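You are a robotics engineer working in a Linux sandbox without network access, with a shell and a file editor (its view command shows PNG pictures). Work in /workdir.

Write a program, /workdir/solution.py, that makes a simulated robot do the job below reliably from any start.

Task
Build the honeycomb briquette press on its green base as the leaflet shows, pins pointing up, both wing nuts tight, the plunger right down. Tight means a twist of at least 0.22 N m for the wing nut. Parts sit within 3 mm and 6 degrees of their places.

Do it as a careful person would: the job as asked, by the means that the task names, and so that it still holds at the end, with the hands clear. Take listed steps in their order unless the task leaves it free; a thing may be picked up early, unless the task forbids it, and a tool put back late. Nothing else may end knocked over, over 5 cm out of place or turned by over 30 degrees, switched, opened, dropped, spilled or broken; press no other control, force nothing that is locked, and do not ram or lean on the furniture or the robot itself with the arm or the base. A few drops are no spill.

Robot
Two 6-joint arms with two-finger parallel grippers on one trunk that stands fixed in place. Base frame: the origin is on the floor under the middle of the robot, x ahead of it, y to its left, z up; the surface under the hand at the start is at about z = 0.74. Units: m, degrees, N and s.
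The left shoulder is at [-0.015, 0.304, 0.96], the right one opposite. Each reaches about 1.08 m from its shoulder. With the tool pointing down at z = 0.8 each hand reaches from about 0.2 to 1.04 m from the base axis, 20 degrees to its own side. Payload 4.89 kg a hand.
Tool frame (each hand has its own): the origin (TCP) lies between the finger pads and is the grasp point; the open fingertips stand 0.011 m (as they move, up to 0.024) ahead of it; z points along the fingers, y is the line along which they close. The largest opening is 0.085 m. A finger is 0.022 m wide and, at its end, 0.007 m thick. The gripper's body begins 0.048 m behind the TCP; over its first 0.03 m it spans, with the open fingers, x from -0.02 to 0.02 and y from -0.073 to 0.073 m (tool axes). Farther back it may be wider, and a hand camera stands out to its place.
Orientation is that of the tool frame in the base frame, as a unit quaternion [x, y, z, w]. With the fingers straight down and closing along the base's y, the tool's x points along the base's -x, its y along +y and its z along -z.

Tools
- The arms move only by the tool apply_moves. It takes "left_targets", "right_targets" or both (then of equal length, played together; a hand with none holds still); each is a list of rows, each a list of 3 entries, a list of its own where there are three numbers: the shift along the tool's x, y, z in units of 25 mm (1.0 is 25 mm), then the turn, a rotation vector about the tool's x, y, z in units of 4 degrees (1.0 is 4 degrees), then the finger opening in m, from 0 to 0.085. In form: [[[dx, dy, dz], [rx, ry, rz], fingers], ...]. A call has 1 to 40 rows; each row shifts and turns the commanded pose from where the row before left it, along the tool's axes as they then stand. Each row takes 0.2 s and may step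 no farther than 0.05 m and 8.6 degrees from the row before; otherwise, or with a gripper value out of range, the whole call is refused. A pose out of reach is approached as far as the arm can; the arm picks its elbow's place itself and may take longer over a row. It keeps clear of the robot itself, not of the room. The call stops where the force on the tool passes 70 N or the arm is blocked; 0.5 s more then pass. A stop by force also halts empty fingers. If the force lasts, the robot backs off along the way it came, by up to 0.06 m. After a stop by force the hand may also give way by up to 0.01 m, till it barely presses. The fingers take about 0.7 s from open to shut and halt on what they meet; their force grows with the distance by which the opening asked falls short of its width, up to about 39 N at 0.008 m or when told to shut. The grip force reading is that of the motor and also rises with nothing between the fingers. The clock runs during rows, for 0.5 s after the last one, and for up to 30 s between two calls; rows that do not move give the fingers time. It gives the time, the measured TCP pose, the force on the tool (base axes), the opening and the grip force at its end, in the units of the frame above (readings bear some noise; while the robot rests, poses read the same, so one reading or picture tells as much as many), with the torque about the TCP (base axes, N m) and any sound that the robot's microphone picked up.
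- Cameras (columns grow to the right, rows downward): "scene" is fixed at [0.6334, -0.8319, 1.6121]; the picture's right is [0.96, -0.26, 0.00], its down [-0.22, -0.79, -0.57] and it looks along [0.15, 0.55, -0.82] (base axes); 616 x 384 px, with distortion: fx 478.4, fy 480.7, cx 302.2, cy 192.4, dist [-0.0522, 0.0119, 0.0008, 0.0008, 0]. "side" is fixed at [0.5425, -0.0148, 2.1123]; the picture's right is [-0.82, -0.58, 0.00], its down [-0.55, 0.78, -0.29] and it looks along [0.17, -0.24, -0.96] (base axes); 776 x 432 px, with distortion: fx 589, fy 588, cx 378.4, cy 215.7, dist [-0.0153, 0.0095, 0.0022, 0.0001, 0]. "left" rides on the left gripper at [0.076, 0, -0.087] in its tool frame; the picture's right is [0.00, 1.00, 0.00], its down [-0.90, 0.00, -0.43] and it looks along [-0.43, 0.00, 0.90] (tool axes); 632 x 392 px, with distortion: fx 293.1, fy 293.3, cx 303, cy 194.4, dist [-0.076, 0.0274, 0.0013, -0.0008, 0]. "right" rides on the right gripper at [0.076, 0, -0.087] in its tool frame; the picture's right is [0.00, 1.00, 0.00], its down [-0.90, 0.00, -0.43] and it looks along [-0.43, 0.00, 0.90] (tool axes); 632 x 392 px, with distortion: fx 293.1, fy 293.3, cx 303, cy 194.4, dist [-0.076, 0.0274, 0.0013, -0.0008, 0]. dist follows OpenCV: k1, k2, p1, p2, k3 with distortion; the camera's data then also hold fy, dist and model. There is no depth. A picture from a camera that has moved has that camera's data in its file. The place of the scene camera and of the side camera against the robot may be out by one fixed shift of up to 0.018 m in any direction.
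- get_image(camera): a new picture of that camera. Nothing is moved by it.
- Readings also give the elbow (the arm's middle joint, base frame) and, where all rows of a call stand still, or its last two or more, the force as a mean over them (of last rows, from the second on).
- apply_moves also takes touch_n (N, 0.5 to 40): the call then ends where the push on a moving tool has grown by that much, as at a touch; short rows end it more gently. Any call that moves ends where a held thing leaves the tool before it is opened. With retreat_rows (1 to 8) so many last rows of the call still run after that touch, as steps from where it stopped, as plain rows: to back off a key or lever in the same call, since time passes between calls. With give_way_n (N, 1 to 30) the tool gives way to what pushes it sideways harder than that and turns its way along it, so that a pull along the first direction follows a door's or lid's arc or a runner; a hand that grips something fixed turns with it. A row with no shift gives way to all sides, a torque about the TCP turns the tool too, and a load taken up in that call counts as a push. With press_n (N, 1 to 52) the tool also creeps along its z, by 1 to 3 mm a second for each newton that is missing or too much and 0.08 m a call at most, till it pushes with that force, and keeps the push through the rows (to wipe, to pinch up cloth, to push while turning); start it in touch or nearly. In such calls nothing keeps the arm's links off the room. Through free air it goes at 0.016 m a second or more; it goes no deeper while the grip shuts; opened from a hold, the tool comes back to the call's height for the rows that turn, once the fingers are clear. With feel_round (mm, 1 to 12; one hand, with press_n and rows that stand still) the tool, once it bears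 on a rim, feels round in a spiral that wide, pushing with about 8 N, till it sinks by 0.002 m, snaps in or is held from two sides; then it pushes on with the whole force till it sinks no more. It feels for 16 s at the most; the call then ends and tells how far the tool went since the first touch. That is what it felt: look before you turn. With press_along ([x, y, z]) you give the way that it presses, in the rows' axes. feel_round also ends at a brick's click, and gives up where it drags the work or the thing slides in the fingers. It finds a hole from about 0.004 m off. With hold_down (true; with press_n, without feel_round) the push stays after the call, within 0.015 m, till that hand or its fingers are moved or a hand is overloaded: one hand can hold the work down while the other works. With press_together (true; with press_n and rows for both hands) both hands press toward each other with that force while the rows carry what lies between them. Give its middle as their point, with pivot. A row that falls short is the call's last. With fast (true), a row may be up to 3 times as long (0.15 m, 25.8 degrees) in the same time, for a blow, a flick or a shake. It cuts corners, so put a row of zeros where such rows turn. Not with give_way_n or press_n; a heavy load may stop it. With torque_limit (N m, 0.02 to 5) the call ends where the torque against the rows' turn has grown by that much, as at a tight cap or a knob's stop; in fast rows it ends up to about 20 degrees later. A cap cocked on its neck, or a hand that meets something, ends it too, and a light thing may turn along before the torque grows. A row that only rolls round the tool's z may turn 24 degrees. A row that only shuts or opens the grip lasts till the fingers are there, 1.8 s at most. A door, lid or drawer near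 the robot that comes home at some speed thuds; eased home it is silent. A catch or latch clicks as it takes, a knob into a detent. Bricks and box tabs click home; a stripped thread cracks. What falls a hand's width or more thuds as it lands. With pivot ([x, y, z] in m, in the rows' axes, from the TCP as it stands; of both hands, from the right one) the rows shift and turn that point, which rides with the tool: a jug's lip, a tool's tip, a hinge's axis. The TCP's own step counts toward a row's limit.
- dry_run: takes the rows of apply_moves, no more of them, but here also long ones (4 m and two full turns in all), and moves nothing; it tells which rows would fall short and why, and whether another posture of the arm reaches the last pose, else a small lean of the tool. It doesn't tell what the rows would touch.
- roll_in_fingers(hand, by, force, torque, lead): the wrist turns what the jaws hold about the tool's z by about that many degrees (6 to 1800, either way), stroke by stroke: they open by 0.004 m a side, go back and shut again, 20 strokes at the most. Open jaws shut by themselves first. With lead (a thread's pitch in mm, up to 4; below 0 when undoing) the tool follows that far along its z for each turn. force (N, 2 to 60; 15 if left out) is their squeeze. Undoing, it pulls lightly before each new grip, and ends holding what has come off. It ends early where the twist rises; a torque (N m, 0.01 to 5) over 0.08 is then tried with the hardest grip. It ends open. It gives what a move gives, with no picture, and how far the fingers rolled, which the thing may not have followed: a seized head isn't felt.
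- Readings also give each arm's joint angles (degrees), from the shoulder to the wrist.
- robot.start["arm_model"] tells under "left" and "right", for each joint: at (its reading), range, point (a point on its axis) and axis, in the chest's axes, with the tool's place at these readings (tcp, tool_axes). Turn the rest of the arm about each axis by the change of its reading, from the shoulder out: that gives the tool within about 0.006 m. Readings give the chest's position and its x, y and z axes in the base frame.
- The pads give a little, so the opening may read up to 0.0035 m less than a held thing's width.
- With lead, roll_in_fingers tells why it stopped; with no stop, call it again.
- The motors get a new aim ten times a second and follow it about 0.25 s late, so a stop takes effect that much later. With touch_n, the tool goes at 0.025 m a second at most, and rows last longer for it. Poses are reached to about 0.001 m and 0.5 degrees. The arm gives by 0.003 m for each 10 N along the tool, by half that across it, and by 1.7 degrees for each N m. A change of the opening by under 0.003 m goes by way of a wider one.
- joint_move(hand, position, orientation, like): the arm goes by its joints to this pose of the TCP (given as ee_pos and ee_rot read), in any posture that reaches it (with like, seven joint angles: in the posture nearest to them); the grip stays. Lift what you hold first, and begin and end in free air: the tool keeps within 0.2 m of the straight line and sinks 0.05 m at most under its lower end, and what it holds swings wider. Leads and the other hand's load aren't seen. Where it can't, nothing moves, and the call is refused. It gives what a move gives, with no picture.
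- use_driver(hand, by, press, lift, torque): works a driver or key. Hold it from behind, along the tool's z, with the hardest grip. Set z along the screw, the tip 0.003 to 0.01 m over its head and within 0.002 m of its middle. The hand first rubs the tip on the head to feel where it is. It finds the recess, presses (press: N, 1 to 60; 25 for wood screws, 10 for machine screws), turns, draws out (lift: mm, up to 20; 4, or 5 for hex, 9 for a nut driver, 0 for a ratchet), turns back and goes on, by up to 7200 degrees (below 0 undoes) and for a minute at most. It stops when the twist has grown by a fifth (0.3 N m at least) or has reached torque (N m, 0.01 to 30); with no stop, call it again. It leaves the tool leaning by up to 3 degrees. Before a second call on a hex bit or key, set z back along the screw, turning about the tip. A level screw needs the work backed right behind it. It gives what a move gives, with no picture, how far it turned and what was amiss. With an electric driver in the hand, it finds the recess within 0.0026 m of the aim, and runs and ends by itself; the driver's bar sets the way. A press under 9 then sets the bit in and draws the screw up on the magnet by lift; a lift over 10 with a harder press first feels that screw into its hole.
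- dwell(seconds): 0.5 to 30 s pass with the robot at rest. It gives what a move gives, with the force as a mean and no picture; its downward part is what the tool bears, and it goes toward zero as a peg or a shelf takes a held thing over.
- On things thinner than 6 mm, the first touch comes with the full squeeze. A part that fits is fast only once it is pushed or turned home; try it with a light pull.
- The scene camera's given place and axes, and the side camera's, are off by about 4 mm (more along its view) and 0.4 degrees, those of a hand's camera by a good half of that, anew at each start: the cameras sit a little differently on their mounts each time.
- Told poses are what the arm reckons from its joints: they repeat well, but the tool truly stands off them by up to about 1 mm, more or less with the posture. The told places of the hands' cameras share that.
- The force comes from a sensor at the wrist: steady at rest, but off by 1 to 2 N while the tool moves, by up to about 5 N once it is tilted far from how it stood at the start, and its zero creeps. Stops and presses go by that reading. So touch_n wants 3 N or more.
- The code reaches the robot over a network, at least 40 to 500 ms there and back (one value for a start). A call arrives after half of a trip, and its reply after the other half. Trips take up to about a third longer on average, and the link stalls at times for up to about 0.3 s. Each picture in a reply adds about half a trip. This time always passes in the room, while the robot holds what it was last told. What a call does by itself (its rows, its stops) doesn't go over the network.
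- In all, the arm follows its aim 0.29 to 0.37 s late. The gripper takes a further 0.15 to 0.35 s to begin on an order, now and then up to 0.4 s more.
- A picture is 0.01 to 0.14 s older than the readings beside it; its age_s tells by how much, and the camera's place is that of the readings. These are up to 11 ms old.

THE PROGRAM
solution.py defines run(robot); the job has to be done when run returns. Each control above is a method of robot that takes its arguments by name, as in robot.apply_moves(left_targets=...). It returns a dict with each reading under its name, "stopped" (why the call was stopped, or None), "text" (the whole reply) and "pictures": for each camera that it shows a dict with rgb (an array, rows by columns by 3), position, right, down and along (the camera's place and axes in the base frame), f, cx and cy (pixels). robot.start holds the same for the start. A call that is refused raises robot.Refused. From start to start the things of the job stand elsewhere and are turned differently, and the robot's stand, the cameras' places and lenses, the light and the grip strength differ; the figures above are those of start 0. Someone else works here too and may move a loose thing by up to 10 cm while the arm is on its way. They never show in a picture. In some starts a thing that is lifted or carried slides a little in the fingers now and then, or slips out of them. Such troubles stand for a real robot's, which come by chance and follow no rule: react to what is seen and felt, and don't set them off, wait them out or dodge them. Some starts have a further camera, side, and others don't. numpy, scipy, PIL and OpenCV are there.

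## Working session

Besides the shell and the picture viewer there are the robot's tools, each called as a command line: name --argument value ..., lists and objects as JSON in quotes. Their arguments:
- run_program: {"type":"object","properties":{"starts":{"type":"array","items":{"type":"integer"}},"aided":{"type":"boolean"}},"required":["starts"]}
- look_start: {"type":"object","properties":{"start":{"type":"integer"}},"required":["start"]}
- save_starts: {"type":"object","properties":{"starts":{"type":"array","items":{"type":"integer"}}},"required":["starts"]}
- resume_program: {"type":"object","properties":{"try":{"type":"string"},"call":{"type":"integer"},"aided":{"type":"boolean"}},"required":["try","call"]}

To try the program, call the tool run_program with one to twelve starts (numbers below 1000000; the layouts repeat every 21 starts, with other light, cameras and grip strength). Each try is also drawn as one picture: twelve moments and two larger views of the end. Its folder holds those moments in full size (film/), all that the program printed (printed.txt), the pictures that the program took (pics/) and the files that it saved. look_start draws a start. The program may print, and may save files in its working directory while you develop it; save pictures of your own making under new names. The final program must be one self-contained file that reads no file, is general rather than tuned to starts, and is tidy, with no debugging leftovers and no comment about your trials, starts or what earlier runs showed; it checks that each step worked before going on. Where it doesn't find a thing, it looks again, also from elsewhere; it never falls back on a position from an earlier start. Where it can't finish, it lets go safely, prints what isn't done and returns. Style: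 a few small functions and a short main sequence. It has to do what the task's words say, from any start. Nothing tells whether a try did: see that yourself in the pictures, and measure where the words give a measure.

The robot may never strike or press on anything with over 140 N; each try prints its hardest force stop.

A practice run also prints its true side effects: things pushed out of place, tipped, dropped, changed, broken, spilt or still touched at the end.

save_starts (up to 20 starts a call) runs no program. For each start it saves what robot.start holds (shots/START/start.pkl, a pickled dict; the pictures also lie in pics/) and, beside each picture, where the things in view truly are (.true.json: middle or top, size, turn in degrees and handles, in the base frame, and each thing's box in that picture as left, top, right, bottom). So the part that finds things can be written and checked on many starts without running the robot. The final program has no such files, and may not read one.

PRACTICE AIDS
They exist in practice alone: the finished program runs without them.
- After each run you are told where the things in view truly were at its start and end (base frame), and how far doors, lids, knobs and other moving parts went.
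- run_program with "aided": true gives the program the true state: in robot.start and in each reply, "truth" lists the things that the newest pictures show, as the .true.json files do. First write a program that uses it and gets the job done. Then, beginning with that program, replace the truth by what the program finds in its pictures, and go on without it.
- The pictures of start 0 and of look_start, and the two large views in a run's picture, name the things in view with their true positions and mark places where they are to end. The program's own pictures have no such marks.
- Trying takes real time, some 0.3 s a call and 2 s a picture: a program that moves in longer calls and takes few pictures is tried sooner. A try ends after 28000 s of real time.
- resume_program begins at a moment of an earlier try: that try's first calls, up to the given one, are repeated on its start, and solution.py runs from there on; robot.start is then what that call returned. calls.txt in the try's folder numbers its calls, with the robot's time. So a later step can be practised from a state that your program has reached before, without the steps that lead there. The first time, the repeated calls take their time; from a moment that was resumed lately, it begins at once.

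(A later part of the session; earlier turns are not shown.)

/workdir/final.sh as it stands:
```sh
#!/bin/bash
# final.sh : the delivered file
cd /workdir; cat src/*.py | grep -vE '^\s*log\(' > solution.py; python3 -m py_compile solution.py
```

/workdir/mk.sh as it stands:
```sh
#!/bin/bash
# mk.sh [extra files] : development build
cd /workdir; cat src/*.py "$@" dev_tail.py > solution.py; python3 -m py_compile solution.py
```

```bash
cd /workdir && for d in runs/029*; do echo == $d; grep -E "^(lowered|in hand|easiest|placed|press|tight)" $d/log.txt | cut -c1-140 ; done | head -200
```

```text
== runs/029_start33
easiest wing nut [  0.7423  -0.5005   0.7398   0.       0.     135.0977] margin 0.0142
in hand wing nut [0.47 0.47] [-2.2 0.6 4.8 | -0.6 -2.4 0.3] w 0.0361 grip [0.00664, 4e-05, 0.03853, 127.28596, 126.96493, -0.11485]
lowered [-1.2 1.0 -4.8 | 0.1 0.1 -0.2] [0.4 0.2 1.1] [ 0.01  0.05 -0.02]
placed wing nut [0.2104] [-1.1 -0.6 1.5 | -2.6 0.5 2.0]
easiest lifting plate [ 0.8128 -0.3731  0.7618  0.      0.     45.0977] margin 0.0023
in hand lifting plate [0.88 0.88] [-0.5 1.0 -0.5 | -0.1 -0.1 -0.2] w 0.0319 grip [0.06606, 4e-05, 0.02456, -0.04998, 179.78589, -0.12798]
lowered [0.5 -0.8 0.2 | 0.1 0.0 0.1] [-0.4  0.5  3.2] [ 0.2  -0.05 -0.02]
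placed lifting plate [0.8633] [0.5 -0.7 -0.2 | -0.0 -0.3 0.0]
press lifting plate 0.0 [ 0.5 -0.2  0.4]
press lifting plate 0.0 [1.  0.3 1.1]
easiest pin [  0.8399  -0.3803   0.7478   0.       0.     -14.9023] margin 0.0150
in hand pin [0.37 0.37] [-0.1 0.4 0.0 | 0.1 -0.0 0.0] w 0.0115 grip [-0.0008, 0.00022, 0.08582, -0.14616, 179.84732, -0.32333]
lowered [0.7 0.1 -0.0 | 0.0 -0.2 -0.1] [ 0.7 -0.1  0.5] [0.01 0.07 0.01]
placed pin [0.3123] [-0.3 0.4 -0.0 | 0.3 0.1 0.3]
easiest pin [  0.8201  -0.4002   0.7478   0.       0.     -74.9023] margin -0.0001
in hand pin [0.39 0.39] [0.3 -0.3 0.2 | 0.1 0.0 -0.0] w 0.0115 grip [0.00017, 0.0, 0.08522, 0.38454, 179.99959, 0.0]
lowered [0.5 0.3 1.1 | 0.3 0.1 -0.2] [ 0.  -0.3  1. ] [-0.11  0.01  0.02]
placed pin [0.6227] [0.7 0.8 0.2 | 0.0 -0.1 -0.0]
easiest pin [  0.8326  -0.3533   0.7478   0.       0.     -74.9023] margin 0.0096
in hand pin [0.57 0.57] [-0.0 0.1 0.0 | 0.1 -0.0 -0.0] w 0.0115 grip [0.00025, -0.00014, 0.08512, -0.12124, 179.90709, 0.20875]
lowered [0.7 0.1 -0.0 | -0.0 -0.2 0.2] [ 1.  -0.8 -0.1] [0.05 0.11 0.  ]
placed pin [0.6892] [1.0 0.2 0.2 | 0.1 -0.5 0.1]
easiest pin [  0.793   -0.393    0.7478   0.       0.     -14.9023] margin 0.0100
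in hand pin [0.41 0.41] [-0.0 0.4 0.1 | 0.0 -0.0 0.0] w 0.012 grip [-0.00018, -0.00014, 0.08452, -0.06595, 179.90612, 0.20747]
lowered [0.2 -0.6 -0.2 | -0.2 -0.0 0.2] [0.9 0.1 0.3] [-0.07  0.03  0.  ]
placed pin [0.3149] [-0.1 0.4 0.5 | 0.6 -0.0 0.2]
easiest pin [  0.8128  -0.3731   0.7478   0.       0.     -14.9023] margin -0.0018
in hand pin [0.32 0.32] [0.1 0.3 0.2 | 0.0 -0.0 0.0] w 0.012 grip [-0.00075, -2e-05, 0.08562, -0.43796, 179.88669, 0.03176]
lowered [0.1 -0.5 -0.3 | -0.1 0.1 0.1] [0.6 0.  0.3] [-0.05  0.03  0.01]
placed pin [0.3724] [-0.1 0.1 0.2 | 0.3 -0.1 -0.0]
easiest pin [  0.8055  -0.3461   0.7478   0.       0.     -14.9023] margin -0.0015
in hand pin [0.4 0.4] [0.2 0.4 0.2 | -0.2 -0.0 0.0] w 0.0115 grip [1e-05, 8e-05, 0.08442, -0.28268, 179.85689, -0.11982]
lowered [0.5 0.1 -0.1 | -0.0 -0.1 -0.1] [0.8 0.6 0.7] [-0.08  0.01  0.01]
placed pin [0.4226] [-0.3 0.1 0.5 | 0.2 0.1 -0.1]
easiest pin [  0.7857  -0.3659   0.7478   0.       0.     -74.9023] margin -0.0007
in hand pin [0.59 0.59] [0.5 -0.1 0.4 | 0.1 -0.0 -0.0] w 0.012 grip [-0.00014, -0.0002, 0.08502, -0.15135, -179.82475, -0.29385]
lowered [0.6 0.2 -0.3 | -0.0 0.0 0.1] [ 0.2 -0.6  0.3] [-0.11  0.03  0.02]
placed pin [0.731] [0.7 0.4 0.6 | 0.1 -0.3 -0.1]
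easiest barrel [ 0.8128 -0.3731  0.7678  0.      0.     45.0977] margin 0.0007
in hand barrel [0.76 0.76] [-1.1 1.3 0.3 | -0.4 0.3 0.2] w 0.0039 grip [0.00043, -0.04587, 0.07432, -0.27221, -179.7163, 0.594]
lowered [0.1 -0.6 2.5 | 0.0 0.1 -0.2] [ 0.2  0.2 -5.2] [ 0.18  0.2  -0.05]
placed barrel [0.7792] [1.4 -1.0 1.6 | -0.1 -1.5 -0.0]
press barrel 3.3 [0.1 0.5 1.5]
press barrel 3.2 [-0.3 -1.1  9. ]
press barrel 0.0 [-1.7 -2.1  5. ]
press barrel -0.1 [1.  0.2 1.1]
easiest wing nut [ 0.8749 -0.3108  0.7728  0.      0.     47.6327] margin 0.0013
in hand wing nut [0.35 0.35] [0.2 0.3 0.0 | 0.0 -0.4 -0.0] w 0.0045 grip [0.00064, -3e-05, 0.03992, -0.124, -179.99212, -0.17954]
lowered [-0.6 -0.6 7.6 | -0.2 0.0 -0.2] [ 0.7 -0.4  1.5] [-0.01  0.15 -0.01]
tight 12 dz 1.1
placed wing nut [0.4612] [0.8 -0.4 -1.3 | -1.1 -0.9 0.7]
easiest wing nut [ 0.7507 -0.4355  0.7728  0.      0.     38.7181] margin 0.0014
in hand wing nut [0.35 0.35] [-0.1 0.3 0.0 | 0.0 -0.5 -0.0] w 0.0045 grip [-0.00035, -1e-05, 0.04002, 0.27075, -179.89338, -0.06707]
lowered [-0.0 -0.6 7.6 | -0.1 -0.2 -0.2] [ 1.   0.6 -0.1] [-0.02  0.1  -0.01]
tight 12 dz 1.2
placed wing nut [0.5019] [0.7 0.2 -0.9 | 0.8 -1.4 0.1]
easiest collar [ 0.8128 -0.3731  0.8278  0.      0.     15.0977] margin 0.0090
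in hand collar [0.7 0.7] [-0.9 -0.2 0.7 | -0.4 -0.1 -0.6] w 0.0059 grip [-6e-05, -0.03711, 0.06424, 0.19661, -174.4339, 43.28421]
lowered [1.3 -0.0 5.4 | -0.7 -0.4 0.0] [ 0.5 -1.2  2.9] [ 0.13 -0.1   0.17]
lowered [0.4 0.9 5.3 | -0.1 -0.0 0.3] [-0.8 -2.   3.1] [ 0.13 -0.28  0.22]
lowered [-0.1 -0.6 5.0 | 0.5 -0.2 0.2] [ 1.2 -0.9  2.5] [ 0.22 -0.14  0.24]
lowered [-0.4 0.8 4.1 | -0.6 0.3 -0.6] [-0.3 -3.   2.3] [ 0.11 -0.2   0.13]
placed collar [0.6435] [-1.5 0.2 1.0 | -1.8 1.3 -0.0]
easiest plunger [   0.8128   -0.3731    0.7678   -0.       -0.     -134.9023] margin 0.0150
in hand plunger [0.65 0.65] [0.3 0.4 0.2 | 0.0 0.1 -0.1] w 0.0216 grip [0.00098, -0.00026, 0.14081, 127.495, -126.97036, -0.38935]
lowered [0.5 -0.2 69.5 | -0.2 -0.3 0.0] [ 0.5 -0.5 -2.1] [0.08 0.13 0.02]
lowered [-0.5 -0.1 69.8 | 0.2 0.1 0.0] [ 0.6 -0.7 -2.3] [0.13 0.12 0.02]
lowered [1.6 0.8 69.4 | 0.1 -0.1 0.0] [ 0.1 -0.6 -1.9] [0.12 0.03 0.01]
lowered [-1.5 -0.0 69.4 | -0.1 0.3 -0.1] [ 0.5 -0.7 -2.2] [-0.04  0.06  0.01]
lowered [-0.1 -0.7 69.6 | -0.1 0.2 -0.1] [ 0.9 -0.5 -2.4] [-0.07 -0.12  0.  ]
lowered [1.2 0.3 69.4 | -0.0 -0.4 0.4] [ 0.7 -0.6 -1.6] [0.09 0.16 0.02]
lowered [-0.8 -0.6 69.5 | -0.0 0.1 -0.1] [ 0.8 -0.4 -2.1] [-0.09  0.06  0.  ]
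lowered [0.7 -0.3 69.6 | -0.1 0.0 -0.1] [-0.1 -0.2 -1.6] [ 0.01 -0.02  0.  ]
lowered [-1.7 1.3 69.4 | 0.3 0.3 -0.1] [ 1.  -0.3 -2.3] [0.07 0.08 0.  ]
lowered [0.7 -0.4 69.9 | 0.3 -0.1 0.5] [ 1.3 -0.4 -2.8] [0.03 0.09 0.03]
lowered [0.6 -0.9 72.1 | -0.6 -0.0 0.0] [ 0.3 -0.3 -2.3] [0.08 0.07 0.01]
lowered [-1.7 0.1 72.6 | -0.1 0.2 -0.0] [ 0.9 -0.8 -2.3] [0.07 0.11 0.01]
lowered [1.6 -0.3 72.8 | 0.2 -0.2 0.0] [ 1.4 -0.4 -2.5] [ 0.13 -0.02  0.  ]
lowered [-0.1 1.7 72.5 | 0.3 -0.3 0.0] [ 0.2 -0.3 -2.2] [0.06 0.   0.02]
lowered [-0.4 -1.0 72.7 | -0.0 0.1 -0.5] [ 1.5 -1.1 -2.3] [-0.08  0.07  0.  ]
lowered [0.8 -0.3 72.8 | -0.5 0.3 0.0] [ 0.8 -0.2 -2.5] [-0.02  0.09  0.02]
lowered [-2.4 0.5 72.6 | 0.2 0.2 0.0] [-0.3  0.1 -1.5] [-0.01 -0.07  0.02]
lowered [1.2 -0.3 72.7 | 0.4 -0.2 0.0] [ 0.5 -0.9 -1.8] [ 0.14 -0.01  0.  ]
lowered [0.2 0.6 -0.2 | -0.3 -0.0 0.0] [ 0.5 -0.3 -1.7] [0.02 0.04 0.  ]
placed plunger [0.4966] [-0.0 0.2 -0.4 | 0.3 0.2 0.1]
press plunger -0.2 [ 0.  -0.3  1.4]
press plunger 0.0 [ 0.7 -0.2  0.8]
== runs/029_start35
easiest wing nut [  0.8997  -0.4307   0.7405   0.       0.     135.0921] margin 0.0101
in hand wing nut [0.54 0.54] [0.3 -0.0 0.1 | 0.0 -0.7 -0.0] w 0.0043 grip [0.02082, -3e-05, 0.03922, 0.13941, 179.99995, 0.0]
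lowered [0.0 -0.1 0.7 | 0.2 0.2 -0.0] [-0.4  0.5  0.9] [-0.04 -0.06  0.  ]
placed wing nut [0.5154] [0.4 0.1 -0.6 | -0.6 0.7 0.4]
easiest lifting plate [ 0.8147 -0.3743  0.7625  0.      0.     45.0921] margin 0.0025
in hand lifting plate [0.88 0.88] [0.4 0.0 0.0 | -0.0 -0.4 -0.2] w 0.0319 grip [0.06641, 0.00021, 0.0246, -0.28745, 179.92749, -0.22797]
lowered [0.0 -0.3 0.3 | 0.1 0.1 -0.1] [-1.   0.9  0.6] [-0.07 -0.18 -0.07]
placed lifting plate [0.8461] [0.4 -0.2 -0.4 | -0.2 -0.6 0.0]
press lifting plate -0.2 [0.4 1.  1.2]
press lifting plate -0.2 [0.4 0.5 0.7]
easiest pin [  0.8418  -0.3815   0.7485   0.       0.     -14.9079] margin 0.0150
in hand pin [0.41 0.41] [0.0 0.4 0.1 | -0.0 -0.0 0.0] w 0.012 grip [-0.00039, 0.00017, 0.08472, 0.24648, 179.80169, -0.25519]
lowered [-0.1 -0.3 0.1 | -0.1 -0.0 0.1] [-0.7  0.9  1.5] [-0.09 -0.13  0.  ]
placed pin [0.3175] [-0.3 -0.4 0.0 | 0.1 0.0 0.1]
easiest pin [  0.822   -0.4013   0.7485   0.       0.     -14.9079] margin -0.0009
in hand pin [0.43 0.43] [-0.2 0.1 -0.1 | -0.0 -0.0 -0.0] w 0.012 grip [-0.00068, 0.0, 0.08512, 0.31764, -179.99972, -0.0]
lowered [0.3 0.4 0.1 | 0.1 0.1 0.1] [-0.2  0.4  0.2] [-0.08 -0.03  0.  ]
placed pin [0.3673] [0.2 0.4 -0.1 | 0.1 -0.1 -0.1]
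easiest pin [  0.8345  -0.3544   0.7485   0.       0.     -74.9079] margin 0.0102
in hand pin [0.48 0.48] [-0.3 0.5 -0.2 | 0.1 -0.1 -0.0] w 0.012 grip [4e-05, -0.00017, 0.08482, 0.1227, -179.80292, -0.25716]
lowered [0.1 0.3 0.4 | 0.2 -0.0 -0.2] [-0.1  0.4  0.8] [-0.03 -0.01 -0.01]
placed pin [0.6917] [0.8 0.6 0.1 | 0.2 -0.8 0.1]
easiest pin [  0.7949  -0.3941   0.7485   0.       0.     -14.9079] margin 0.0111
in hand pin [0.43 0.43] [0.3 0.4 0.4 | -0.3 -0.0 -0.0] w 0.012 grip [-0.00055, -0.00018, 0.08472, -0.28365, -179.80283, -0.25751]
lowered [0.0 0.4 -0.2 | 0.1 0.0 -0.1] [-0.3  0.3  1.2] [-0.05 -0.09 -0.01]
placed pin [0.3149] [0.0 0.2 0.6 | 0.2 -0.1 0.1]
easiest pin [  0.8147  -0.3743   0.7485   0.       0.     -14.9079] margin -0.0016
in hand pin [0.34 0.34] [-0.4 0.1 -0.3 | 0.1 -0.0 -0.0] w 0.012 grip [0.00011, -0.00016, 0.08522, -0.3441, 179.9407, 0.23706]
lowered [0.0 0.1 0.2 | -0.0 -0.1 -0.0] [-0.3  0.1  1.4] [-0.04 -0.07 -0.02]
placed pin [0.4084] [0.2 0.0 0.3 | -0.1 -0.0 0.1]
easiest pin [  0.8074  -0.3472   0.7485   0.       0.     -14.9079] margin -0.0012
in hand pin [0.44 0.44] [-0.2 0.3 -0.2 | -0.4 -0.0 -0.0] w 0.0115 grip [-0.00076, 8e-05, 0.08492, -0.73775, 179.91605, -0.12502]
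lowered [-0.1 0.4 0.3 | 0.1 -0.1 -0.0] [-0.7  0.5  1.1] [-0.07 -0.11 -0.01]
placed pin [0.3406] [0.4 0.1 0.0 | 0.1 -0.4 -0.2]
easiest pin [  0.7877  -0.3671   0.7485   0.       0.     -74.9079] margin -0.0007
in hand pin [0.58 0.58] [-0.2 0.2 -0.1 | -0.3 -0.1 -0.0] w 0.012 grip [0.0004, -9e-05, 0.08462, -0.29631, -179.7862, -0.13069]
lowered [0.5 -0.5 0.2 | -0.1 -0.0 0.1] [-1.1  0.8  1.3] [-0.11 -0.17 -0.02]
placed pin [0.7162] [0.3 -0.1 0.4 | 0.2 -0.3 0.2]
easiest barrel [ 0.8147 -0.3743  0.7685  0.      0.     45.0921] margin 0.0004
in hand barrel [0.77 0.77] [0.0 -0.2 0.9 | -0.6 -0.0 0.2] w 0.0041 grip [-0.00075, -0.04616, 0.07386, 0.1878, 179.89706, -0.0796]
lowered [0.1 -0.5 -0.6 | -0.0 0.0 0.0] [-0.7  0.9 -3.7] [ 0.09  0.01 -0.07]
placed barrel [0.7834] [0.8 -0.7 -0.9 | -0.1 -0.3 0.0]
press barrel -0.1 [-0.6  0.1  1.1]
press barrel -0.2 [-0.2  0.   0.7]
easiest wing nut [ 0.8768 -0.3119  0.7735  0.      0.     47.5359] margin 0.0017
in hand wing nut [0.44 0.44] [0.1 0.2 -0.0 | 0.0 -0.3 -0.0] w 0.0043 grip [0.00093, -1e-05, 0.04032, -0.10019, -179.89386, -0.06788]
lowered [0.0 0.6 7.5 | -0.1 -0.2 -0.1] [-0.8  0.4  0.8] [-0.08 -0.07  0.  ]
tight 12 dz 1.4
placed wing nut [0.5192] [0.2 -0.0 -2.0 | -0.9 1.5 0.9]
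easiest wing nut [ 0.7526 -0.4366  0.7735  0.      0.     38.6276] margin 0.0019
in hand wing nut [0.39 0.39] [0.8 -0.0 0.0 | -0.0 -0.5 -0.0] w 0.0043 grip [0.00018, -1e-05, 0.04052, 0.11985, -179.77312, -0.05242]
lowered [-0.5 0.3 7.6 | 0.2 0.2 0.1] [-1.6  1.1  0.1] [-0.2  -0.19  0.01]
tight 12 dz 1.4
placed wing nut [0.5191] [-0.2 0.1 -0.6 | 0.5 1.1 0.6]
easiest collar [ 0.8147 -0.3743  0.8285  0.      0.     15.0921] margin 0.0088
in hand collar [0.69 0.69] [-1.1 -0.5 0.6 | -0.5 0.1 -0.8] w 0.006 grip [0.0006, -0.03714, 0.06401, 0.39013, -174.56568, 43.24463]
lowered [0.3 -0.4 -1.3 | 0.1 0.2 -0.1] [-1.3 -0.4 -1.9] [-0.2  -0.2   0.12]
placed collar [0.847] [0.9 -1.3 -2.3 | 0.1 -0.0 0.0]
easiest plunger [   0.8147   -0.3743    0.7685   -0.       -0.     -134.9079] margin 0.0150
in hand plunger [0.64 0.64] [1.1 0.2 0.4 | 0.0 -0.5 -0.3] w 0.0216 grip [0.00019, 0.00034, 0.14152, 127.35687, -126.83975, -0.0321]
lowered [0.5 0.4 -0.2 | 0.1 -0.2 -0.1] [-1.2  0.8 -1.8] [-0.09 -0.22  0.02]
placed plunger [0.5012] [-0.0 -0.3 -0.2 | -0.3 0.1 0.1]
press plunger -0.3 [-1.   1.   1.3]
press plunger -0.1 [-0.7  1.   1.7]
== runs/029_start37
easiest wing nut [  0.9051  -0.4239   0.74     0.       0.     135.0024] margin 0.0101
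in hand wing nut [0.59 0.59] [0.2 -0.0 -0.0 | 0.0 -0.0 0.0] w 0.0044 grip [0.02089, -6e-05, 0.04023, -0.1376, 179.97306, 0.50763]
lowered [-0.0 -0.6 -0.1 | -0.1 0.0 0.2] [-0.6 -0.2  0.7] [ 0.03 -0.07  0.01]
placed wing nut [0.5776] [0.2 -0.4 -0.8 | 1.0 -0.5 -1.1]
easiest lifting plate [ 0.8486 -0.339   0.762   0.      0.     45.0024] margin 0.0015
in hand lifting plate [0.89 0.89] [0.0 -0.1 0.4 | 0.0 -0.5 0.3] w 0.0318 grip [0.06563, -0.00013, 0.02342, -0.18783, -179.91963, 0.33714]
lowered [0.3 -0.6 -0.5 | 0.1 -0.1 0.1] [-0.5  0.7  0.6] [-0.04 -0.15  0.  ]
placed lifting plate [0.8682] [0.6 -0.6 -0.1 | -0.1 -0.5 0.0]
press lifting plate 0.1 [-0.5 -0.2  1.1]
press lifting plate 0.0 [ 0.  -0.2  1. ]
easiest pin [  0.8558  -0.3661   0.748    0.       0.     -74.9976] margin 0.0150
in hand pin [0.53 0.53] [-0.0 0.3 0.1 | -0.1 -0.1 -0.0] w 0.0118 grip [0.00029, -0.00011, 0.08492, 0.25328, -179.95889, -0.16808]
lowered [0.2 0.1 -0.3 | -0.2 0.0 0.0] [-0.9  0.4  0.7] [-0.03 -0.2  -0.01]
placed pin [0.672] [0.0 0.3 0.3 | 0.1 -0.1 -0.0]
easiest pin [  0.8756  -0.3463   0.748    0.       0.     -14.9976] margin -0.0005
in hand pin [0.41 0.41] [-0.2 0.4 -0.1 | -0.2 -0.0 -0.0] w 0.0118 grip [-0.00037, -0.0002, 0.08452, -0.12766, 179.82602, 0.29555]
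lowered [0.1 0.1 0.0 | -0.2 0.1 0.2] [-0.6  0.3  0.4] [-0.03 -0.17  0.01]
placed pin [0.4733] [-0.6 -0.1 0.5 | 0.2 0.1 0.1]
easiest pin [  0.8288  -0.3588   0.748    0.       0.     -14.9976] margin 0.0096
in hand pin [0.44 0.44] [-0.6 0.1 -0.5 | 0.1 -0.0 0.0] w 0.0118 grip [0.00082, -0.00026, 0.08471, 0.33772, -179.66411, -0.37838]
lowered [0.2 -0.4 0.4 | -0.1 0.1 -0.2] [-0.6  0.6  1.5] [-0.11 -0.12  0.01]
placed pin [0.3804] [-0.1 -0.2 0.8 | -0.0 -0.0 0.1]
easiest pin [  0.8684  -0.3192   0.748    0.       0.     -74.9976] margin 0.0102
in hand pin [0.55 0.55] [-0.3 0.3 -0.2 | -0.0 -0.0 0.0] w 0.0118 grip [-0.00049, -9e-05, 0.08512, 0.22402, 179.78669, 0.13243]
lowered [0.3 0.2 0.1 | -0.0 -0.1 0.1] [0.  0.9 0.7] [-0.11 -0.06  0.01]
placed pin [0.6589] [-0.4 -0.1 0.6 | -0.1 -0.0 0.2]
easiest pin [  0.8486  -0.339    0.748    0.       0.     -14.9976] margin -0.0016
in hand pin [0.34 0.34] [-0.3 0.2 -0.2 | 0.2 -0.0 0.0] w 0.0118 grip [6e-05, 0.0002, 0.08502, 0.32045, -179.82581, 0.2954]
lowered [0.5 0.1 0.2 | 0.3 -0.2 -0.1] [-0.7  0.2  1.5] [-0.03 -0.1   0.  ]
placed pin [0.4461] [-0.1 -0.1 0.3 | -0.1 0.3 -0.1]
easiest pin [  0.8215  -0.3318   0.748    0.       0.     -74.9976] margin -0.0007
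in hand pin [0.58 0.58] [-0.4 0.4 -0.3 | -0.2 -0.0 -0.0] w 0.0118 grip [0.00065, 2e-05, 0.08492, -0.46911, -179.83831, 0.028]
lowered [0.2 0.3 0.4 | -0.1 -0.1 -0.1] [0.4 0.4 1. ] [-0.06 -0.05  0.  ]
placed pin [0.7509] [-0.2 -0.0 0.5 | -0.1 -0.2 0.1]
easiest pin [  0.8413  -0.312    0.748    0.       0.     -14.9976] margin -0.0016
in hand pin [0.42 0.42] [-0.5 0.3 -0.4 | -0.1 -0.0 -0.0] w 0.0118 grip [0.00098, -0.00015, 0.08491, -0.04291, -179.6868, -0.22241]
lowered [0.1 0.2 0.4 | 0.2 -0.0 -0.1] [0.1 0.  0.9] [ 0.   -0.03  0.01]
placed pin [0.4713] [-0.3 -0.1 0.3 | -0.3 -0.2 -0.2]
easiest barrel [ 0.8486 -0.339   0.768   0.      0.     45.0024] margin 0.0008
in hand barrel [0.8 0.8] [0.2 -0.1 0.5 | -0.6 0.2 -0.3] w 0.0041 grip [-0.00036, -0.04601, 0.07389, -0.74414, -179.93526, 0.34628]
lowered [0.8 -1.0 1.6 | -0.3 0.1 0.0] [ 0.1  0.8 -3.8] [0.01 0.16 0.04]
placed barrel [0.7794] [0.7 -0.7 -0.7 | -0.1 -0.0 0.0]
press barrel -0.1 [-0.8  0.   1. ]
press barrel -0.1 [-0.5  0.1  0.8]
easiest wing nut [ 0.9108 -0.2768  0.773   0.      0.     49.554 ] margin 0.0016
in hand wing nut [0.44 0.44] [0.3 -0.1 -0.0 | -0.0 -0.2 0.0] w 0.0044 grip [0.00041, 1e-05, 0.04022, -0.41188, -179.89012, 0.05366]
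```

```bash
cd /workdir && cp -r src src_v10 && ./final.sh && wc -l solution.py && grep -nE "\blog\(|\bmm\(" solution.py; awk 'length>120{print FILENAME": "FNR": "length}' solution.py; python3 -m pyflakes solution.py 2>&1 | head; python3 - <<'E'
import ast,re,collections
s=open('solution.py').read()
t=ast.parse(s)
defs=[]
for n in ast.walk(t):
    if isinstance(n,(ast.FunctionDef,ast.ClassDef)): defs.append(n.name)
for n in t.body:
    if isinstance(n,ast.Assign):
        for x in n.targets:
            if isinstance(x,ast.Name): defs.append(x.id)
    if isinstance(n,(ast.Import,ast.ImportFrom)):
        for a in n.names: defs.append(a.asname or a.name)
for d in defs:
    if len(re.findall(r'\b'+d+r'\b',s))<2: print('unused',d)
# unused locals and args
for f in ast.walk(t):
    if isinstance(f,ast.FunctionDef):
        st={n.id for n in ast.walk(f) if isinstance(n,ast.Name) and isinstance(n.ctx,ast.Store)}|{a.arg for a in f.args.args}
        ld={n.id for n in ast.walk(f) if isinstance(n,ast.Name) and isinstance(n.ctx,ast.Load)}
        u=st-ld-{'_','self'}
        if u: print(f.name,u)
        L=f.end_lineno-f.lineno+1
        if L>25: print('long',f.name,L)
print(len([n for n in ast.walk(t) if isinstance(n,ast.FunctionDef)]))
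E
grep -nE "#" solution.py | grep -v "# ----" | cut -c1-170
```

```text
1451 solution.py
145:    colour: tuple = ()                          # ranges of log(R/G) and log(G/B)
258:        logs = np.log(cv2.GaussianBlur(rgb, (0, 0), 0.9) + 4)
465:    seen = np.dstack([grain_of(np.log(sample(view.light, pixels) + 0.003), 0.008),
python3.13: No module named pyflakes
unused run
long fit 33
long spot 29
144
144:    period: float                               # it looks the same after this turn; 0 if round
145:    colour: tuple = ()                          # ranges of log(R/G) and log(G/B)
146:    patch: tuple = ()                           # radii with and without that colour, and their height
147:    rods: list = field(default_factory=list)    # round bodies: both ends, the radius at each
148:    rests: tuple = (0,)                         # heights over the table at which it may stand, as laid out first
149:    sunk: float = 0.0                           # so much of it may be hidden in a hole while it stands
150:    stray: float = 0.36                         # it is looked for up to this far from the base
197:STUD = 0.088                                    # the studs' distance from the middle of the base
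201:SLOTS = 0.032 * np.arange(-3, 4)                # along the pin block
211:OTHER_FACE = twist([0, 0, 0.012, 180, 0, 0])    # the plate looks the same from both
549:DOWN = np.diag([-1.0, 1, -1, 1])    # fingers down, closing along y, the camera on the -x side
551:REACH = 0.812                       # from the shoulder to the first wrist joint
553:APPROACH = 0.03                     # the hand looks at a thing from this far before its grasp
633:        self.held = 0.0                 # the width of what is in the fingers
634:        self.clear = 0.9                # the height that clears everything on the table
700:    place: np.ndarray                           # where it was last seen or put
702:    doubtful: bool = False                      # of a lying pin: which end is its tip
703:    grip: np.ndarray = None                     # its pose in the tool's frame while it is held
704:    misses: list = field(default_factory=list)  # poses at which the hand failed to take it
705:    balks: list = field(default_factory=list)   # grasps on the way to which the hand met something
926:    tips: np.ndarray            # where the fingertips go on the part
927:    width: float                # of the part between them
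928:    opening: float              # on the way to it
929:    release: float              # on letting go
930:    entry: float = 0.006        # height over its seat from which it may meet something
931:    slack: float = 0.005        # a touch this near to its seat means that it is in
932:    turns: tuple = (0, 180)     # about the part's axis, for other grasps of the same kind
933:    play: tuple = (0.002, 0.001, 0.001, 1, 3, 1.5)  # how the part may shift and turn in the fingers
934:    slide: float = 0.012        # it is looked for this much lower in them too; small parts are left to the touch
935:    leeway: float = 0.0025      # by which the width may be off
1007:    hand.held, thing.grip = hand.width, pose(y=-(grip @ way.tips)[1, 3]) @ grip     # the fingers centre it
1241:        thing.place = thing.place @ pose(yaw=heading(thing.place[2]) + 90)     # so that the fingers close level
1304:TIGHT = 0.45                    # N m, as read while turning
1305:NUT_SEAT = 0.011                # on the barrel's ear, over the base
```

```bash
cd /workdir && ./mk.sh
```

```text
(no output)
```

run_program --starts '[40,41,42,43,44,45,46,47,48,49]'

```text
start 40: the program ran to its end; ended at 1031 s after 419 calls; force stops 0; side effects: none; picture: runs/030_start40/film.png
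truly, at the start (base frame, m): lifting plate middle [0.891, -0.157, 0.757], turned -47.0 degrees; core pin middle [0.737, -0.166, 0.789], turned -129.0 degrees; core pin middle [0.716, -0.19, 0.789], turned -129.0 degrees; core pin middle [0.696, -0.215, 0.789], turned -129.0 degrees; core pin middle [0.676, -0.24, 0.789], turned -129.0 degrees; core pin middle [0.656, -0.265, 0.789], turned -129.0 degrees; core pin middle [0.635, -0.289, 0.789], turned -129.0 degrees; core pin middle [0.615, -0.314, 0.789], turned -129.0 degrees; red press barrel middle [0.578, -0.45, 0.775], turned -46.0 degrees; yellow filling collar middle [1.048, -0.346, 0.757], turned -128.0 degrees; black plunger middle [0.748, -0.598, 0.811], turned 69.0 degrees; wing nut middle [0.866, -0.456, 0.752], turned 17.0 degrees; wing nut middle [0.969, -0.438, 0.752], turned 3.0 degrees; yellow guard plate middle [0.545, -0.608, 0.781], turned -135.0 degrees; white geared roller middle [0.472, -0.57, 0.769], turned 135.0 degrees; red geared roller middle [0.409, -0.523, 0.769], turned -45.0 degrees
truly, at the end (base frame, m): lifting plate middle [0.813, -0.375, 0.765], turned -135.0 degrees; core pin middle [0.786, -0.368, 0.791], turned 58.0 degrees; core pin middle [0.806, -0.348, 0.791], turned 164.0 degrees; core pin middle [0.794, -0.395, 0.791], turned 165.0 degrees; core pin middle [0.82, -0.402, 0.791], turned 105.0 degrees; core pin middle [0.841, -0.382, 0.791], turned 165.0 degrees; core pin middle [0.833, -0.355, 0.791], turned -74.0 degrees; core pin middle [0.813, -0.375, 0.791], turned 74.0 degrees; red press barrel middle [0.814, -0.374, 0.803], turned 45.0 degrees; yellow filling collar middle [0.813, -0.374, 0.845], turned 143.0 degrees; black plunger middle [0.813, -0.374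, 0.839], turned 45.0 degrees; wing nut middle [0.876, -0.312, 0.785], turned -165.0 degrees; wing nut middle [0.751, -0.437, 0.785], turned 10.0 degrees; pin block middle [0.676, -0.24, 0.752], turned -129.0 degrees; press leaflet middle [1.029, -0.633, 0.873], turned -134.0 degrees; plate rest middle [0.891, -0.157, 0.747], turned -137.0 degrees

start 41: the program ran to its end; ended at 960 s after 386 calls; force stops 0; side effects: none; picture: runs/030_start41/film.png
truly, at the start (base frame, m): lifting plate middle [0.874, -0.163, 0.757], turned -38.0 degrees; core pin middle [0.769, -0.21, 0.789], turned -146.0 degrees; core pin middle [0.743, -0.228, 0.789], turned -146.0 degrees; core pin middle [0.716, -0.247, 0.789], turned -146.0 degrees; core pin middle [0.69, -0.265, 0.789], turned -146.0 degrees; core pin middle [0.663, -0.283, 0.789], turned -146.0 degrees; core pin middle [0.637, -0.301, 0.789], turned -146.0 degrees; core pin middle [0.611, -0.319, 0.789], turned -146.0 degrees; red press barrel middle [0.589, -0.456, 0.775], turned -56.0 degrees; yellow filling collar middle [1.011, -0.337, 0.757], turned -118.0 degrees; black plunger middle [0.815, -0.583, 0.811], turned -40.0 degrees; wing nut middle [0.926, -0.421, 0.752], turned 176.0 degrees; wing nut middle [0.879, -0.494, 0.752], turned 153.0 degrees; yellow guard plate middle [0.545, -0.608, 0.781], turned -135.0 degrees; white geared roller middle [0.472, -0.57, 0.769], turned 135.0 degrees; red geared roller middle [0.409, -0.523, 0.769], turned -45.0 degrees
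truly, at the end (base frame, m): lifting plate middle [0.813, -0.374, 0.765], turned 45.0 degrees; core pin middle [0.793, -0.394, 0.791], turned 104.0 degrees; core pin middle [0.821, -0.401, 0.791], turned 105.0 degrees; core pin middle [0.84, -0.382, 0.791], turned 164.0 degrees; core pin middle [0.833, -0.355, 0.791], turned -77.0 degrees; core pin middle [0.814, -0.374, 0.791], turned -15.0 degrees; core pin middle [0.806, -0.347, 0.791], turned -15.0 degrees; core pin middle [0.786, -0.367, 0.791], turned 0.0 degrees; red press barrel middle [0.814, -0.375, 0.803], turned 45.0 degrees; yellow filling collar middle [0.813, -0.374, 0.845], turned 123.0 degrees; black plunger middle [0.813, -0.374, 0.839], turned 45.0 degrees; wing nut middle [0.876, -0.312, 0.785], turned -163.0 degrees; wing nut middle [0.751, -0.437, 0.785], turned -168.0 degrees; pin block middle [0.69, -0.265, 0.752], turned -146.0 degrees; press leaflet middle [0.994, -0.643, 0.873], turned -136.0 degrees; plate rest middle [0.874, -0.163, 0.747], turned -127.0 degrees

start 42: the program ran to its end; ended at 986 s after 379 calls; force stops 0; side effects: none; picture: runs/030_start42/film.png
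truly, at the start (base frame, m): lifting plate middle [0.904, -0.194, 0.757], turned -49.0 degrees; core pin middle [0.737, -0.202, 0.789], turned -121.0 degrees; core pin middle [0.72, -0.23, 0.789], turned -121.0 degrees; core pin middle [0.704, -0.258, 0.789], turned -121.0 degrees; core pin middle [0.688, -0.285, 0.789], turned -121.0 degrees; core pin middle [0.672, -0.313, 0.789], turned -121.0 degrees; core pin middle [0.655, -0.34, 0.789], turned -121.0 degrees; core pin middle [0.639, -0.368, 0.789], turned -121.0 degrees; red press barrel middle [0.568, -0.453, 0.775], turned -41.0 degrees; yellow filling collar middle [1.022, -0.346, 0.757], turned -137.0 degrees; black plunger middle [0.756, -0.549, 0.811], turned -155.0 degrees; wing nut middle [0.887, -0.553, 0.752], turned -119.0 degrees; wing nut middle [0.832, -0.473, 0.752], turned -66.0 degrees; white geared roller middle [0.472, -0.57, 0.769], turned 135.0 degrees; yellow guard plate middle [0.545, -0.608, 0.781], turned -135.0 degrees; red geared roller middle [0.409, -0.523, 0.769], turned -45.0 degrees
truly, at the end (base frame, m): lifting plate middle [0.813, -0.375, 0.765], turned 45.0 degrees; core pin middle [0.786, -0.367, 0.791], turned 121.0 degrees; core pin middle [0.793, -0.394, 0.791], turned 105.0 degrees; core pin middle [0.833, -0.355, 0.791], turned 106.0 degrees; core pin middle [0.84, -0.381, 0.791], turned 165.0 degrees; core pin middle [0.82, -0.402, 0.791], turned -75.0 degrees; core pin middle [0.814, -0.374, 0.791], turned -14.0 degrees; core pin middle [0.806, -0.348, 0.791], turned 16.0 degrees; red press barrel middle [0.814, -0.375, 0.803], turned 45.0 degrees; yellow filling collar middle [0.814, -0.374, 0.845], turned 119.0 degrees; black plunger middle [0.814,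 -0.374, 0.839], turned -135.0 degrees; wing nut middle [0.751, -0.437, 0.785], turned 9.0 degrees; wing nut middle [0.876, -0.312, 0.785], turned 16.0 degrees; pin block middle [0.688, -0.285, 0.752], turned -121.0 degrees; plate rest middle [0.904, -0.194, 0.747], turned -139.0 degrees; press leaflet middle [1.063, -0.581, 0.873], turned -133.0 degrees

start 43: the program ran to its end; ended at 1067 s after 438 calls; force stops 0; side effects: none; picture: runs/030_start43/film.png
truly, at the start (base frame, m): lifting plate middle [0.929, -0.121, 0.757], turned -45.0 degrees; core pin middle [0.8, -0.166, 0.789], turned -141.0 degrees; core pin middle [0.776, -0.186, 0.789], turned -141.0 degrees; core pin middle [0.751, -0.206, 0.789], turned -141.0 degrees; core pin middle [0.726, -0.226, 0.789], turned -141.0 degrees; core pin middle [0.701, -0.246, 0.789], turned -141.0 degrees; core pin middle [0.676, -0.266, 0.789], turned -141.0 degrees; core pin middle [0.651, -0.286, 0.789], turned -141.0 degrees; red press barrel middle [0.625, -0.407, 0.775], turned -42.0 degrees; yellow filling collar middle [1.072, -0.266, 0.757], turned 135.0 degrees; black plunger middle [0.801, -0.549, 0.811], turned 152.0 degrees; wing nut middle [0.891, -0.409, 0.752], turned -60.0 degrees; wing nut middle [0.949, -0.333, 0.752], turned -143.0 degrees; red geared roller middle [0.445, -0.488, 0.769], turned -45.0 degrees; white geared roller middle [0.507, -0.535, 0.769], turned 135.0 degrees; roller cradle middle [0.476, -0.511, 0.746], turned -135.0 degrees
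truly, at the end (base frame, m): lifting plate middle [0.849, -0.339, 0.765], turned -135.0 degrees; core pin middle [0.849, -0.339, 0.791], turned 104.0 degrees; core pin middle [0.868, -0.319, 0.791], turned 103.0 degrees; core pin middle [0.875, -0.347, 0.791], turned 156.0 degrees; core pin middle [0.856, -0.366, 0.791], turned 95.0 degrees; core pin middle [0.829, -0.359, 0.791], turned -16.0 degrees; core pin middle [0.841, -0.312, 0.791], turned -16.0 degrees; core pin middle [0.821, -0.332, 0.791], turned -1.0 degrees; red press barrel middle [0.848, -0.339, 0.803], turned 45.0 degrees; yellow filling collar middle [0.848, -0.338, 0.845], turned 31.0 degrees; black plunger middle [0.847, -0.34, 0.839], turned -135.0 degrees; wing nut middle [0.786, -0.401, 0.785], turned -169.0 degrees; wing nut middle [0.911, -0.277, 0.785], turned -160.0 degrees; pin block middle [0.726, -0.226, 0.752], turned -141.0 degrees; press leaflet middle [1.032, -0.585, 0.873], turned -133.0 degrees; plate rest middle [0.929, -0.121, 0.747], turned -135.0 degrees

start 44: the program ran to its end; ended at 981 s after 382 calls; force stops 0; side effects: none; picture: runs/030_start44/film.png
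truly, at the start (base frame, m): lifting plate middle [0.872, -0.166, 0.757], turned -48.0 degrees; core pin middle [0.724, -0.183, 0.789], turned -102.0 degrees; core pin middle [0.717, -0.214, 0.789], turned -102.0 degrees; core pin middle [0.711, -0.246, 0.789], turned -102.0 degrees; core pin middle [0.704, -0.277, 0.789], turned -102.0 degrees; core pin middle [0.697, -0.308, 0.789], turned -102.0 degrees; core pin middle [0.69, -0.34, 0.789], turned -102.0 degrees; core pin middle [0.683, -0.371, 0.789], turned -102.0 degrees; red press barrel middle [0.607, -0.458, 0.775], turned -50.0 degrees; yellow filling collar middle [1.015, -0.328, 0.757], turned 43.0 degrees; black plunger middle [0.712, -0.594, 0.811], turned 133.0 degrees; wing nut middle [0.89, -0.43, 0.752], turned -132.0 degrees; wing nut middle [0.937, -0.442, 0.752], turned -107.0 degrees; red geared roller middle [0.409, -0.523, 0.769], turned -45.0 degrees; white geared roller middle [0.472, -0.57, 0.769], turned 135.0 degrees; yellow guard plate middle [0.545, -0.608, 0.781], turned -135.0 degrees
truly, at the end (base frame, m): lifting plate middle [0.813, -0.374, 0.765], turned 45.0 degrees; core pin middle [0.786, -0.367, 0.791], turned 74.0 degrees; core pin middle [0.806, -0.347, 0.791], turned 166.0 degrees; core pin middle [0.813, -0.374, 0.791], turned 164.0 degrees; core pin middle [0.793, -0.394, 0.791], turned 164.0 degrees; core pin middle [0.833, -0.354, 0.791], turned 96.0 degrees; core pin middle [0.84, -0.382, 0.791], turned 164.0 degrees; core pin middle [0.821, -0.401, 0.791], turned -31.0 degrees; red press barrel middle [0.813, -0.374, 0.803], turned 45.0 degrees; yellow filling collar middle [0.813, -0.373, 0.845], turned -77.0 degrees; black plunger middle [0.813, -0.374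, 0.839], turned -135.0 degrees; wing nut middle [0.876, -0.312, 0.785], turned -162.0 degrees; wing nut middle [0.751, -0.437, 0.785], turned 13.0 degrees; pin block middle [0.704, -0.277, 0.752], turned -102.0 degrees; press leaflet middle [1.035, -0.615, 0.873], turned -137.0 degrees; plate rest middle [0.872, -0.166, 0.747], turned -138.0 degrees

start 45: the program ran to its end; ended at 921 s after 379 calls; force stops 0; side effects: none; picture: runs/030_start45/film.png
truly, at the start (base frame, m): lifting plate middle [0.889, -0.197, 0.757], turned -44.0 degrees; core pin middle [0.742, -0.182, 0.789], turned -129.0 degrees; core pin middle [0.722, -0.207, 0.789], turned -129.0 degrees; core pin middle [0.702, -0.232, 0.789], turned -129.0 degrees; core pin middle [0.681, -0.257, 0.789], turned -129.0 degrees; core pin middle [0.661, -0.282, 0.789], turned -129.0 degrees; core pin middle [0.641, -0.307, 0.789], turned -129.0 degrees; core pin middle [0.621, -0.331, 0.789], turned -129.0 degrees; red press barrel middle [0.628, -0.49, 0.775], turned -57.0 degrees; yellow filling collar middle [1.019, -0.331, 0.757], turned -134.0 degrees; black plunger middle [0.793, -0.61, 0.811], turned 23.0 degrees; wing nut middle [0.899, -0.498, 0.752], turned -18.0 degrees; wing nut middle [0.883, -0.427, 0.752], turned -127.0 degrees; red geared roller middle [0.409, -0.523, 0.769], turned -45.0 degrees; white geared roller middle [0.472, -0.57, 0.769], turned 135.0 degrees; roller cradle middle [0.441, -0.546, 0.746], turned -135.0 degrees
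truly, at the end (base frame, m): lifting plate middle [0.813, -0.375, 0.765], turned 45.0 degrees; core pin middle [0.786, -0.367, 0.791], turned 59.0 degrees; core pin middle [0.813, -0.374, 0.791], turned 165.0 degrees; core pin middle [0.833, -0.355, 0.791], turned 104.0 degrees; core pin middle [0.84, -0.382, 0.791], turned 165.0 degrees; core pin middle [0.82, -0.401, 0.791], turned -74.0 degrees; core pin middle [0.794, -0.394, 0.791], turned -15.0 degrees; core pin middle [0.806, -0.348, 0.791], turned 75.0 degrees; red press barrel middle [0.814, -0.375, 0.803], turned 45.0 degrees; yellow filling collar middle [0.813, -0.374, 0.845], turned 117.0 degrees; black plunger middle [0.813, -0.374, 0.839], turned 45.0 degrees; wing nut middle [0.751, -0.437, 0.785], turned 11.0 degrees; wing nut middle [0.876, -0.312, 0.785], turned 18.0 degrees; pin block middle [0.682, -0.257, 0.752], turned -129.0 degrees; plate rest middle [0.889, -0.197, 0.747], turned -134.0 degrees; press leaflet middle [1.046, -0.607, 0.873], turned -135.0 degrees

start 46: the program ran to its end; ended at 964 s after 386 calls; force stops 0; side effects: none; picture: runs/030_start46/film.png
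truly, at the start (base frame, m): lifting plate middle [0.887, -0.198, 0.757], turned -40.0 degrees; core pin middle [0.767, -0.219, 0.789], turned -138.0 degrees; core pin middle [0.743, -0.24, 0.789], turned -138.0 degrees; core pin middle [0.72, -0.262, 0.789], turned -138.0 degrees; core pin middle [0.696, -0.283, 0.789], turned -138.0 degrees; core pin middle [0.672, -0.304, 0.789], turned -138.0 degrees; core pin middle [0.648, -0.326, 0.789], turned -138.0 degrees; core pin middle [0.624, -0.347, 0.789], turned -138.0 degrees; red press barrel middle [0.602, -0.477, 0.775], turned -48.0 degrees; yellow filling collar middle [1.014, -0.342, 0.757], turned 46.0 degrees; black plunger middle [0.785, -0.557, 0.811], turned -138.0 degrees; wing nut middle [0.932, -0.445, 0.752], turned -22.0 degrees; wing nut middle [0.863, -0.487, 0.752], turned -68.0 degrees; red geared roller middle [0.409, -0.523, 0.769], turned -45.0 degrees; white geared roller middle [0.472, -0.57, 0.769], turned 135.0 degrees; roller cradle middle [0.441, -0.546, 0.746], turned -135.0 degrees
truly, at the end (base frame, m): lifting plate middle [0.813, -0.374, 0.765], turned 45.0 degrees; core pin middle [0.793, -0.394, 0.791], turned 45.0 degrees; core pin middle [0.833, -0.354, 0.791], turned 104.0 degrees; core pin middle [0.84, -0.382, 0.791], turned 165.0 degrees; core pin middle [0.82, -0.401, 0.791], turned 104.0 degrees; core pin middle [0.813, -0.375, 0.791], turned -15.0 degrees; core pin middle [0.806, -0.348, 0.791], turned -15.0 degrees; core pin middle [0.786, -0.367, 0.791], turned 15.0 degrees; red press barrel middle [0.813, -0.375, 0.803], turned 45.0 degrees; yellow filling collar middle [0.812, -0.374, 0.845], turned -43.0 degrees; black plunger middle [0.813, -0.375,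 0.839], turned -135.0 degrees; wing nut middle [0.876, -0.312, 0.785], turned 18.0 degrees; wing nut middle [0.751, -0.437, 0.785], turned 11.0 degrees; pin block middle [0.696, -0.283, 0.752], turned -138.0 degrees; plate rest middle [0.887, -0.198, 0.747], turned -130.0 degrees; press leaflet middle [1.026, -0.616, 0.873], turned -136.0 degrees
collar: it is no longer there

start 47: the program ran to its end; ended at 1202 s after 457 calls; force stops 0; side effects: none; picture: runs/030_start47/film.png
truly, at the start (base frame, m): lifting plate middle [0.935, -0.146, 0.757], turned -46.0 degrees; core pin middle [0.768, -0.128, 0.789], turned -134.0 degrees; core pin middle [0.746, -0.151, 0.789], turned -134.0 degrees; core pin middle [0.724, -0.174, 0.789], turned -134.0 degrees; core pin middle [0.701, -0.197, 0.789], turned -134.0 degrees; core pin middle [0.679, -0.219, 0.789], turned -134.0 degrees; core pin middle [0.656, -0.242, 0.789], turned -134.0 degrees; core pin middle [0.634, -0.265, 0.789], turned -134.0 degrees; red press barrel middle [0.659, -0.425, 0.775], turned -48.0 degrees; yellow filling collar middle [1.07, -0.286, 0.757], turned -135.0 degrees; black plunger middle [0.831, -0.53, 0.811], turned -55.0 degrees; wing nut middle [0.931, -0.501, 0.752], turned 41.0 degrees; wing nut middle [0.922, -0.363, 0.752], turned 11.0 degrees; yellow guard plate middle [0.58, -0.573, 0.781], turned -135.0 degrees; yellow guard plate middle [0.615, -0.608, 0.781], turned -135.0 degrees; white geared roller middle [0.507, -0.535, 0.769], turned 135.0 degrees
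truly, at the end (base frame, m): lifting plate middle [0.848, -0.339, 0.765], turned -135.0 degrees; core pin middle [0.841, -0.312, 0.791], turned 44.0 degrees; core pin middle [0.849, -0.339, 0.791], turned 43.0 degrees; core pin middle [0.876, -0.346, 0.791], turned 164.0 degrees; core pin middle [0.856, -0.366, 0.791], turned 105.0 degrees; core pin middle [0.829, -0.359, 0.791], turned 165.0 degrees; core pin middle [0.868, -0.319, 0.791], turned -15.0 degrees; core pin middle [0.821, -0.332, 0.791], turned 74.0 degrees; red press barrel middle [0.849, -0.34, 0.803], turned 45.0 degrees; yellow filling collar middle [0.848, -0.339, 0.845], turned 121.0 degrees; black plunger middle [0.849, -0.339, 0.839], turned 45.0 degrees; wing nut middle [0.786, -0.401, 0.785], turned -164.0 degrees; wing nut middle [0.911, -0.277, 0.785], turned -162.0 degrees; press leaflet middle [1.025, -0.611, 0.873], turned -134.0 degrees; pin block middle [0.701, -0.197, 0.752], turned -134.0 degrees; plate rest middle [0.935, -0.146, 0.747], turned -136.0 degrees
pin: the fingers did not close on it properly

start 48: the program ran to its end; ended at 892 s after 361 calls; force stops 0; side effects: none; picture: runs/030_start48/film.png
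truly, at the start (base frame, m): lifting plate middle [0.85, -0.158, 0.757], turned -43.0 degrees; core pin middle [0.724, -0.184, 0.789], turned -137.0 degrees; core pin middle [0.7, -0.206, 0.789], turned -137.0 degrees; core pin middle [0.677, -0.227, 0.789], turned -137.0 degrees; core pin middle [0.654, -0.249, 0.789], turned -137.0 degrees; core pin middle [0.63, -0.271, 0.789], turned -137.0 degrees; core pin middle [0.607, -0.293, 0.789], turned -137.0 degrees; core pin middle [0.584, -0.315, 0.789], turned -137.0 degrees; red press barrel middle [0.596, -0.472, 0.775], turned -42.0 degrees; yellow filling collar middle [0.992, -0.339, 0.757], turned 130.0 degrees; black plunger middle [0.782, -0.618, 0.811], turned -100.0 degrees; wing nut middle [0.918, -0.436, 0.752], turned -168.0 degrees; wing nut middle [0.843, -0.494, 0.752], turned 28.0 degrees; yellow guard plate middle [0.545, -0.608, 0.781], turned -135.0 degrees; yellow guard plate middle [0.58, -0.643, 0.781], turned -135.0 degrees; white geared roller middle [0.472, -0.57, 0.769], turned 135.0 degrees
truly, at the end (base frame, m): lifting plate middle [0.813, -0.375, 0.765], turned 45.0 degrees; core pin middle [0.793, -0.394, 0.791], turned 46.0 degrees; core pin middle [0.833, -0.354, 0.791], turned 105.0 degrees; core pin middle [0.84, -0.382, 0.791], turned 165.0 degrees; core pin middle [0.821, -0.402, 0.791], turned 106.0 degrees; core pin middle [0.813, -0.374, 0.791], turned -14.0 degrees; core pin middle [0.806, -0.347, 0.791], turned -13.0 degrees; core pin middle [0.786, -0.367, 0.791], turned 16.0 degrees; red press barrel middle [0.813, -0.374, 0.803], turned 45.0 degrees; yellow filling collar middle [0.813, -0.374, 0.845], turned 10.0 degrees; black plunger middle [0.813, -0.374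, 0.839], turned -135.0 degrees; wing nut middle [0.876, -0.312, 0.785], turned -161.0 degrees; wing nut middle [0.751, -0.437, 0.785], turned -169.0 degrees; pin block middle [0.654, -0.249, 0.752], turned -137.0 degrees; press leaflet middle [1.046, -0.607, 0.873], turned -135.0 degrees; plate rest middle [0.85, -0.158, 0.747], turned -133.0 degrees

start 49: the program ran to its end; ended at 1071 s after 401 calls; force stops 0; side effects: none; picture: runs/030_start49/film.png
truly, at the start (base frame, m): lifting plate middle [0.874, -0.16, 0.757], turned -40.0 degrees; core pin middle [0.743, -0.183, 0.789], turned -120.0 degrees; core pin middle [0.727, -0.211, 0.789], turned -120.0 degrees; core pin middle [0.711, -0.239, 0.789], turned -120.0 degrees; core pin middle [0.695, -0.266, 0.789], turned -120.0 degrees; core pin middle [0.679, -0.294, 0.789], turned -120.0 degrees; core pin middle [0.663, -0.322, 0.789], turned -120.0 degrees; core pin middle [0.647, -0.35, 0.789], turned -120.0 degrees; red press barrel middle [0.596, -0.445, 0.775], turned -41.0 degrees; yellow filling collar middle [1.013, -0.315, 0.757], turned 134.0 degrees; black plunger middle [0.751, -0.589, 0.811], turned 162.0 degrees; wing nut middle [0.87, -0.419, 0.752], turned -121.0 degrees; wing nut middle [0.84, -0.529, 0.752], turned 52.0 degrees; red geared roller middle [0.409, -0.523, 0.769], turned -45.0 degrees; white geared roller middle [0.472, -0.57, 0.769], turned 135.0 degrees; yellow guard plate middle [0.545, -0.608, 0.781], turned -135.0 degrees
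truly, at the end (base frame, m): lifting plate middle [0.813, -0.375, 0.765], turned 45.0 degrees; core pin middle [0.786, -0.367, 0.791], turned 59.0 degrees; core pin middle [0.806, -0.347, 0.791], turned 164.0 degrees; core pin middle [0.813, -0.374, 0.791], turned 164.0 degrees; core pin middle [0.833, -0.355, 0.791], turned 103.0 degrees; core pin middle [0.84, -0.381, 0.791], turned 163.0 degrees; core pin middle [0.821, -0.401, 0.791], turned -76.0 degrees; core pin middle [0.793, -0.394, 0.791], turned 89.0 degrees; red press barrel middle [0.813, -0.374, 0.803], turned 45.0 degrees; yellow filling collar middle [0.813, -0.374, 0.845], turned 14.0 degrees; black plunger middle [0.813, -0.374, 0.839], turned -135.0 degrees; wing nut middle [0.876, -0.312, 0.785], turned 15.0 degrees; wing nut middle [0.751, -0.437, 0.785], turned -168.0 degrees; pin block middle [0.695, -0.266, 0.752], turned -120.0 degrees; press leaflet middle [1.019, -0.635, 0.873], turned -135.0 degrees; plate rest middle [0.874, -0.16, 0.747], turned -130.0 degrees
wing nut: it is no longer there
```

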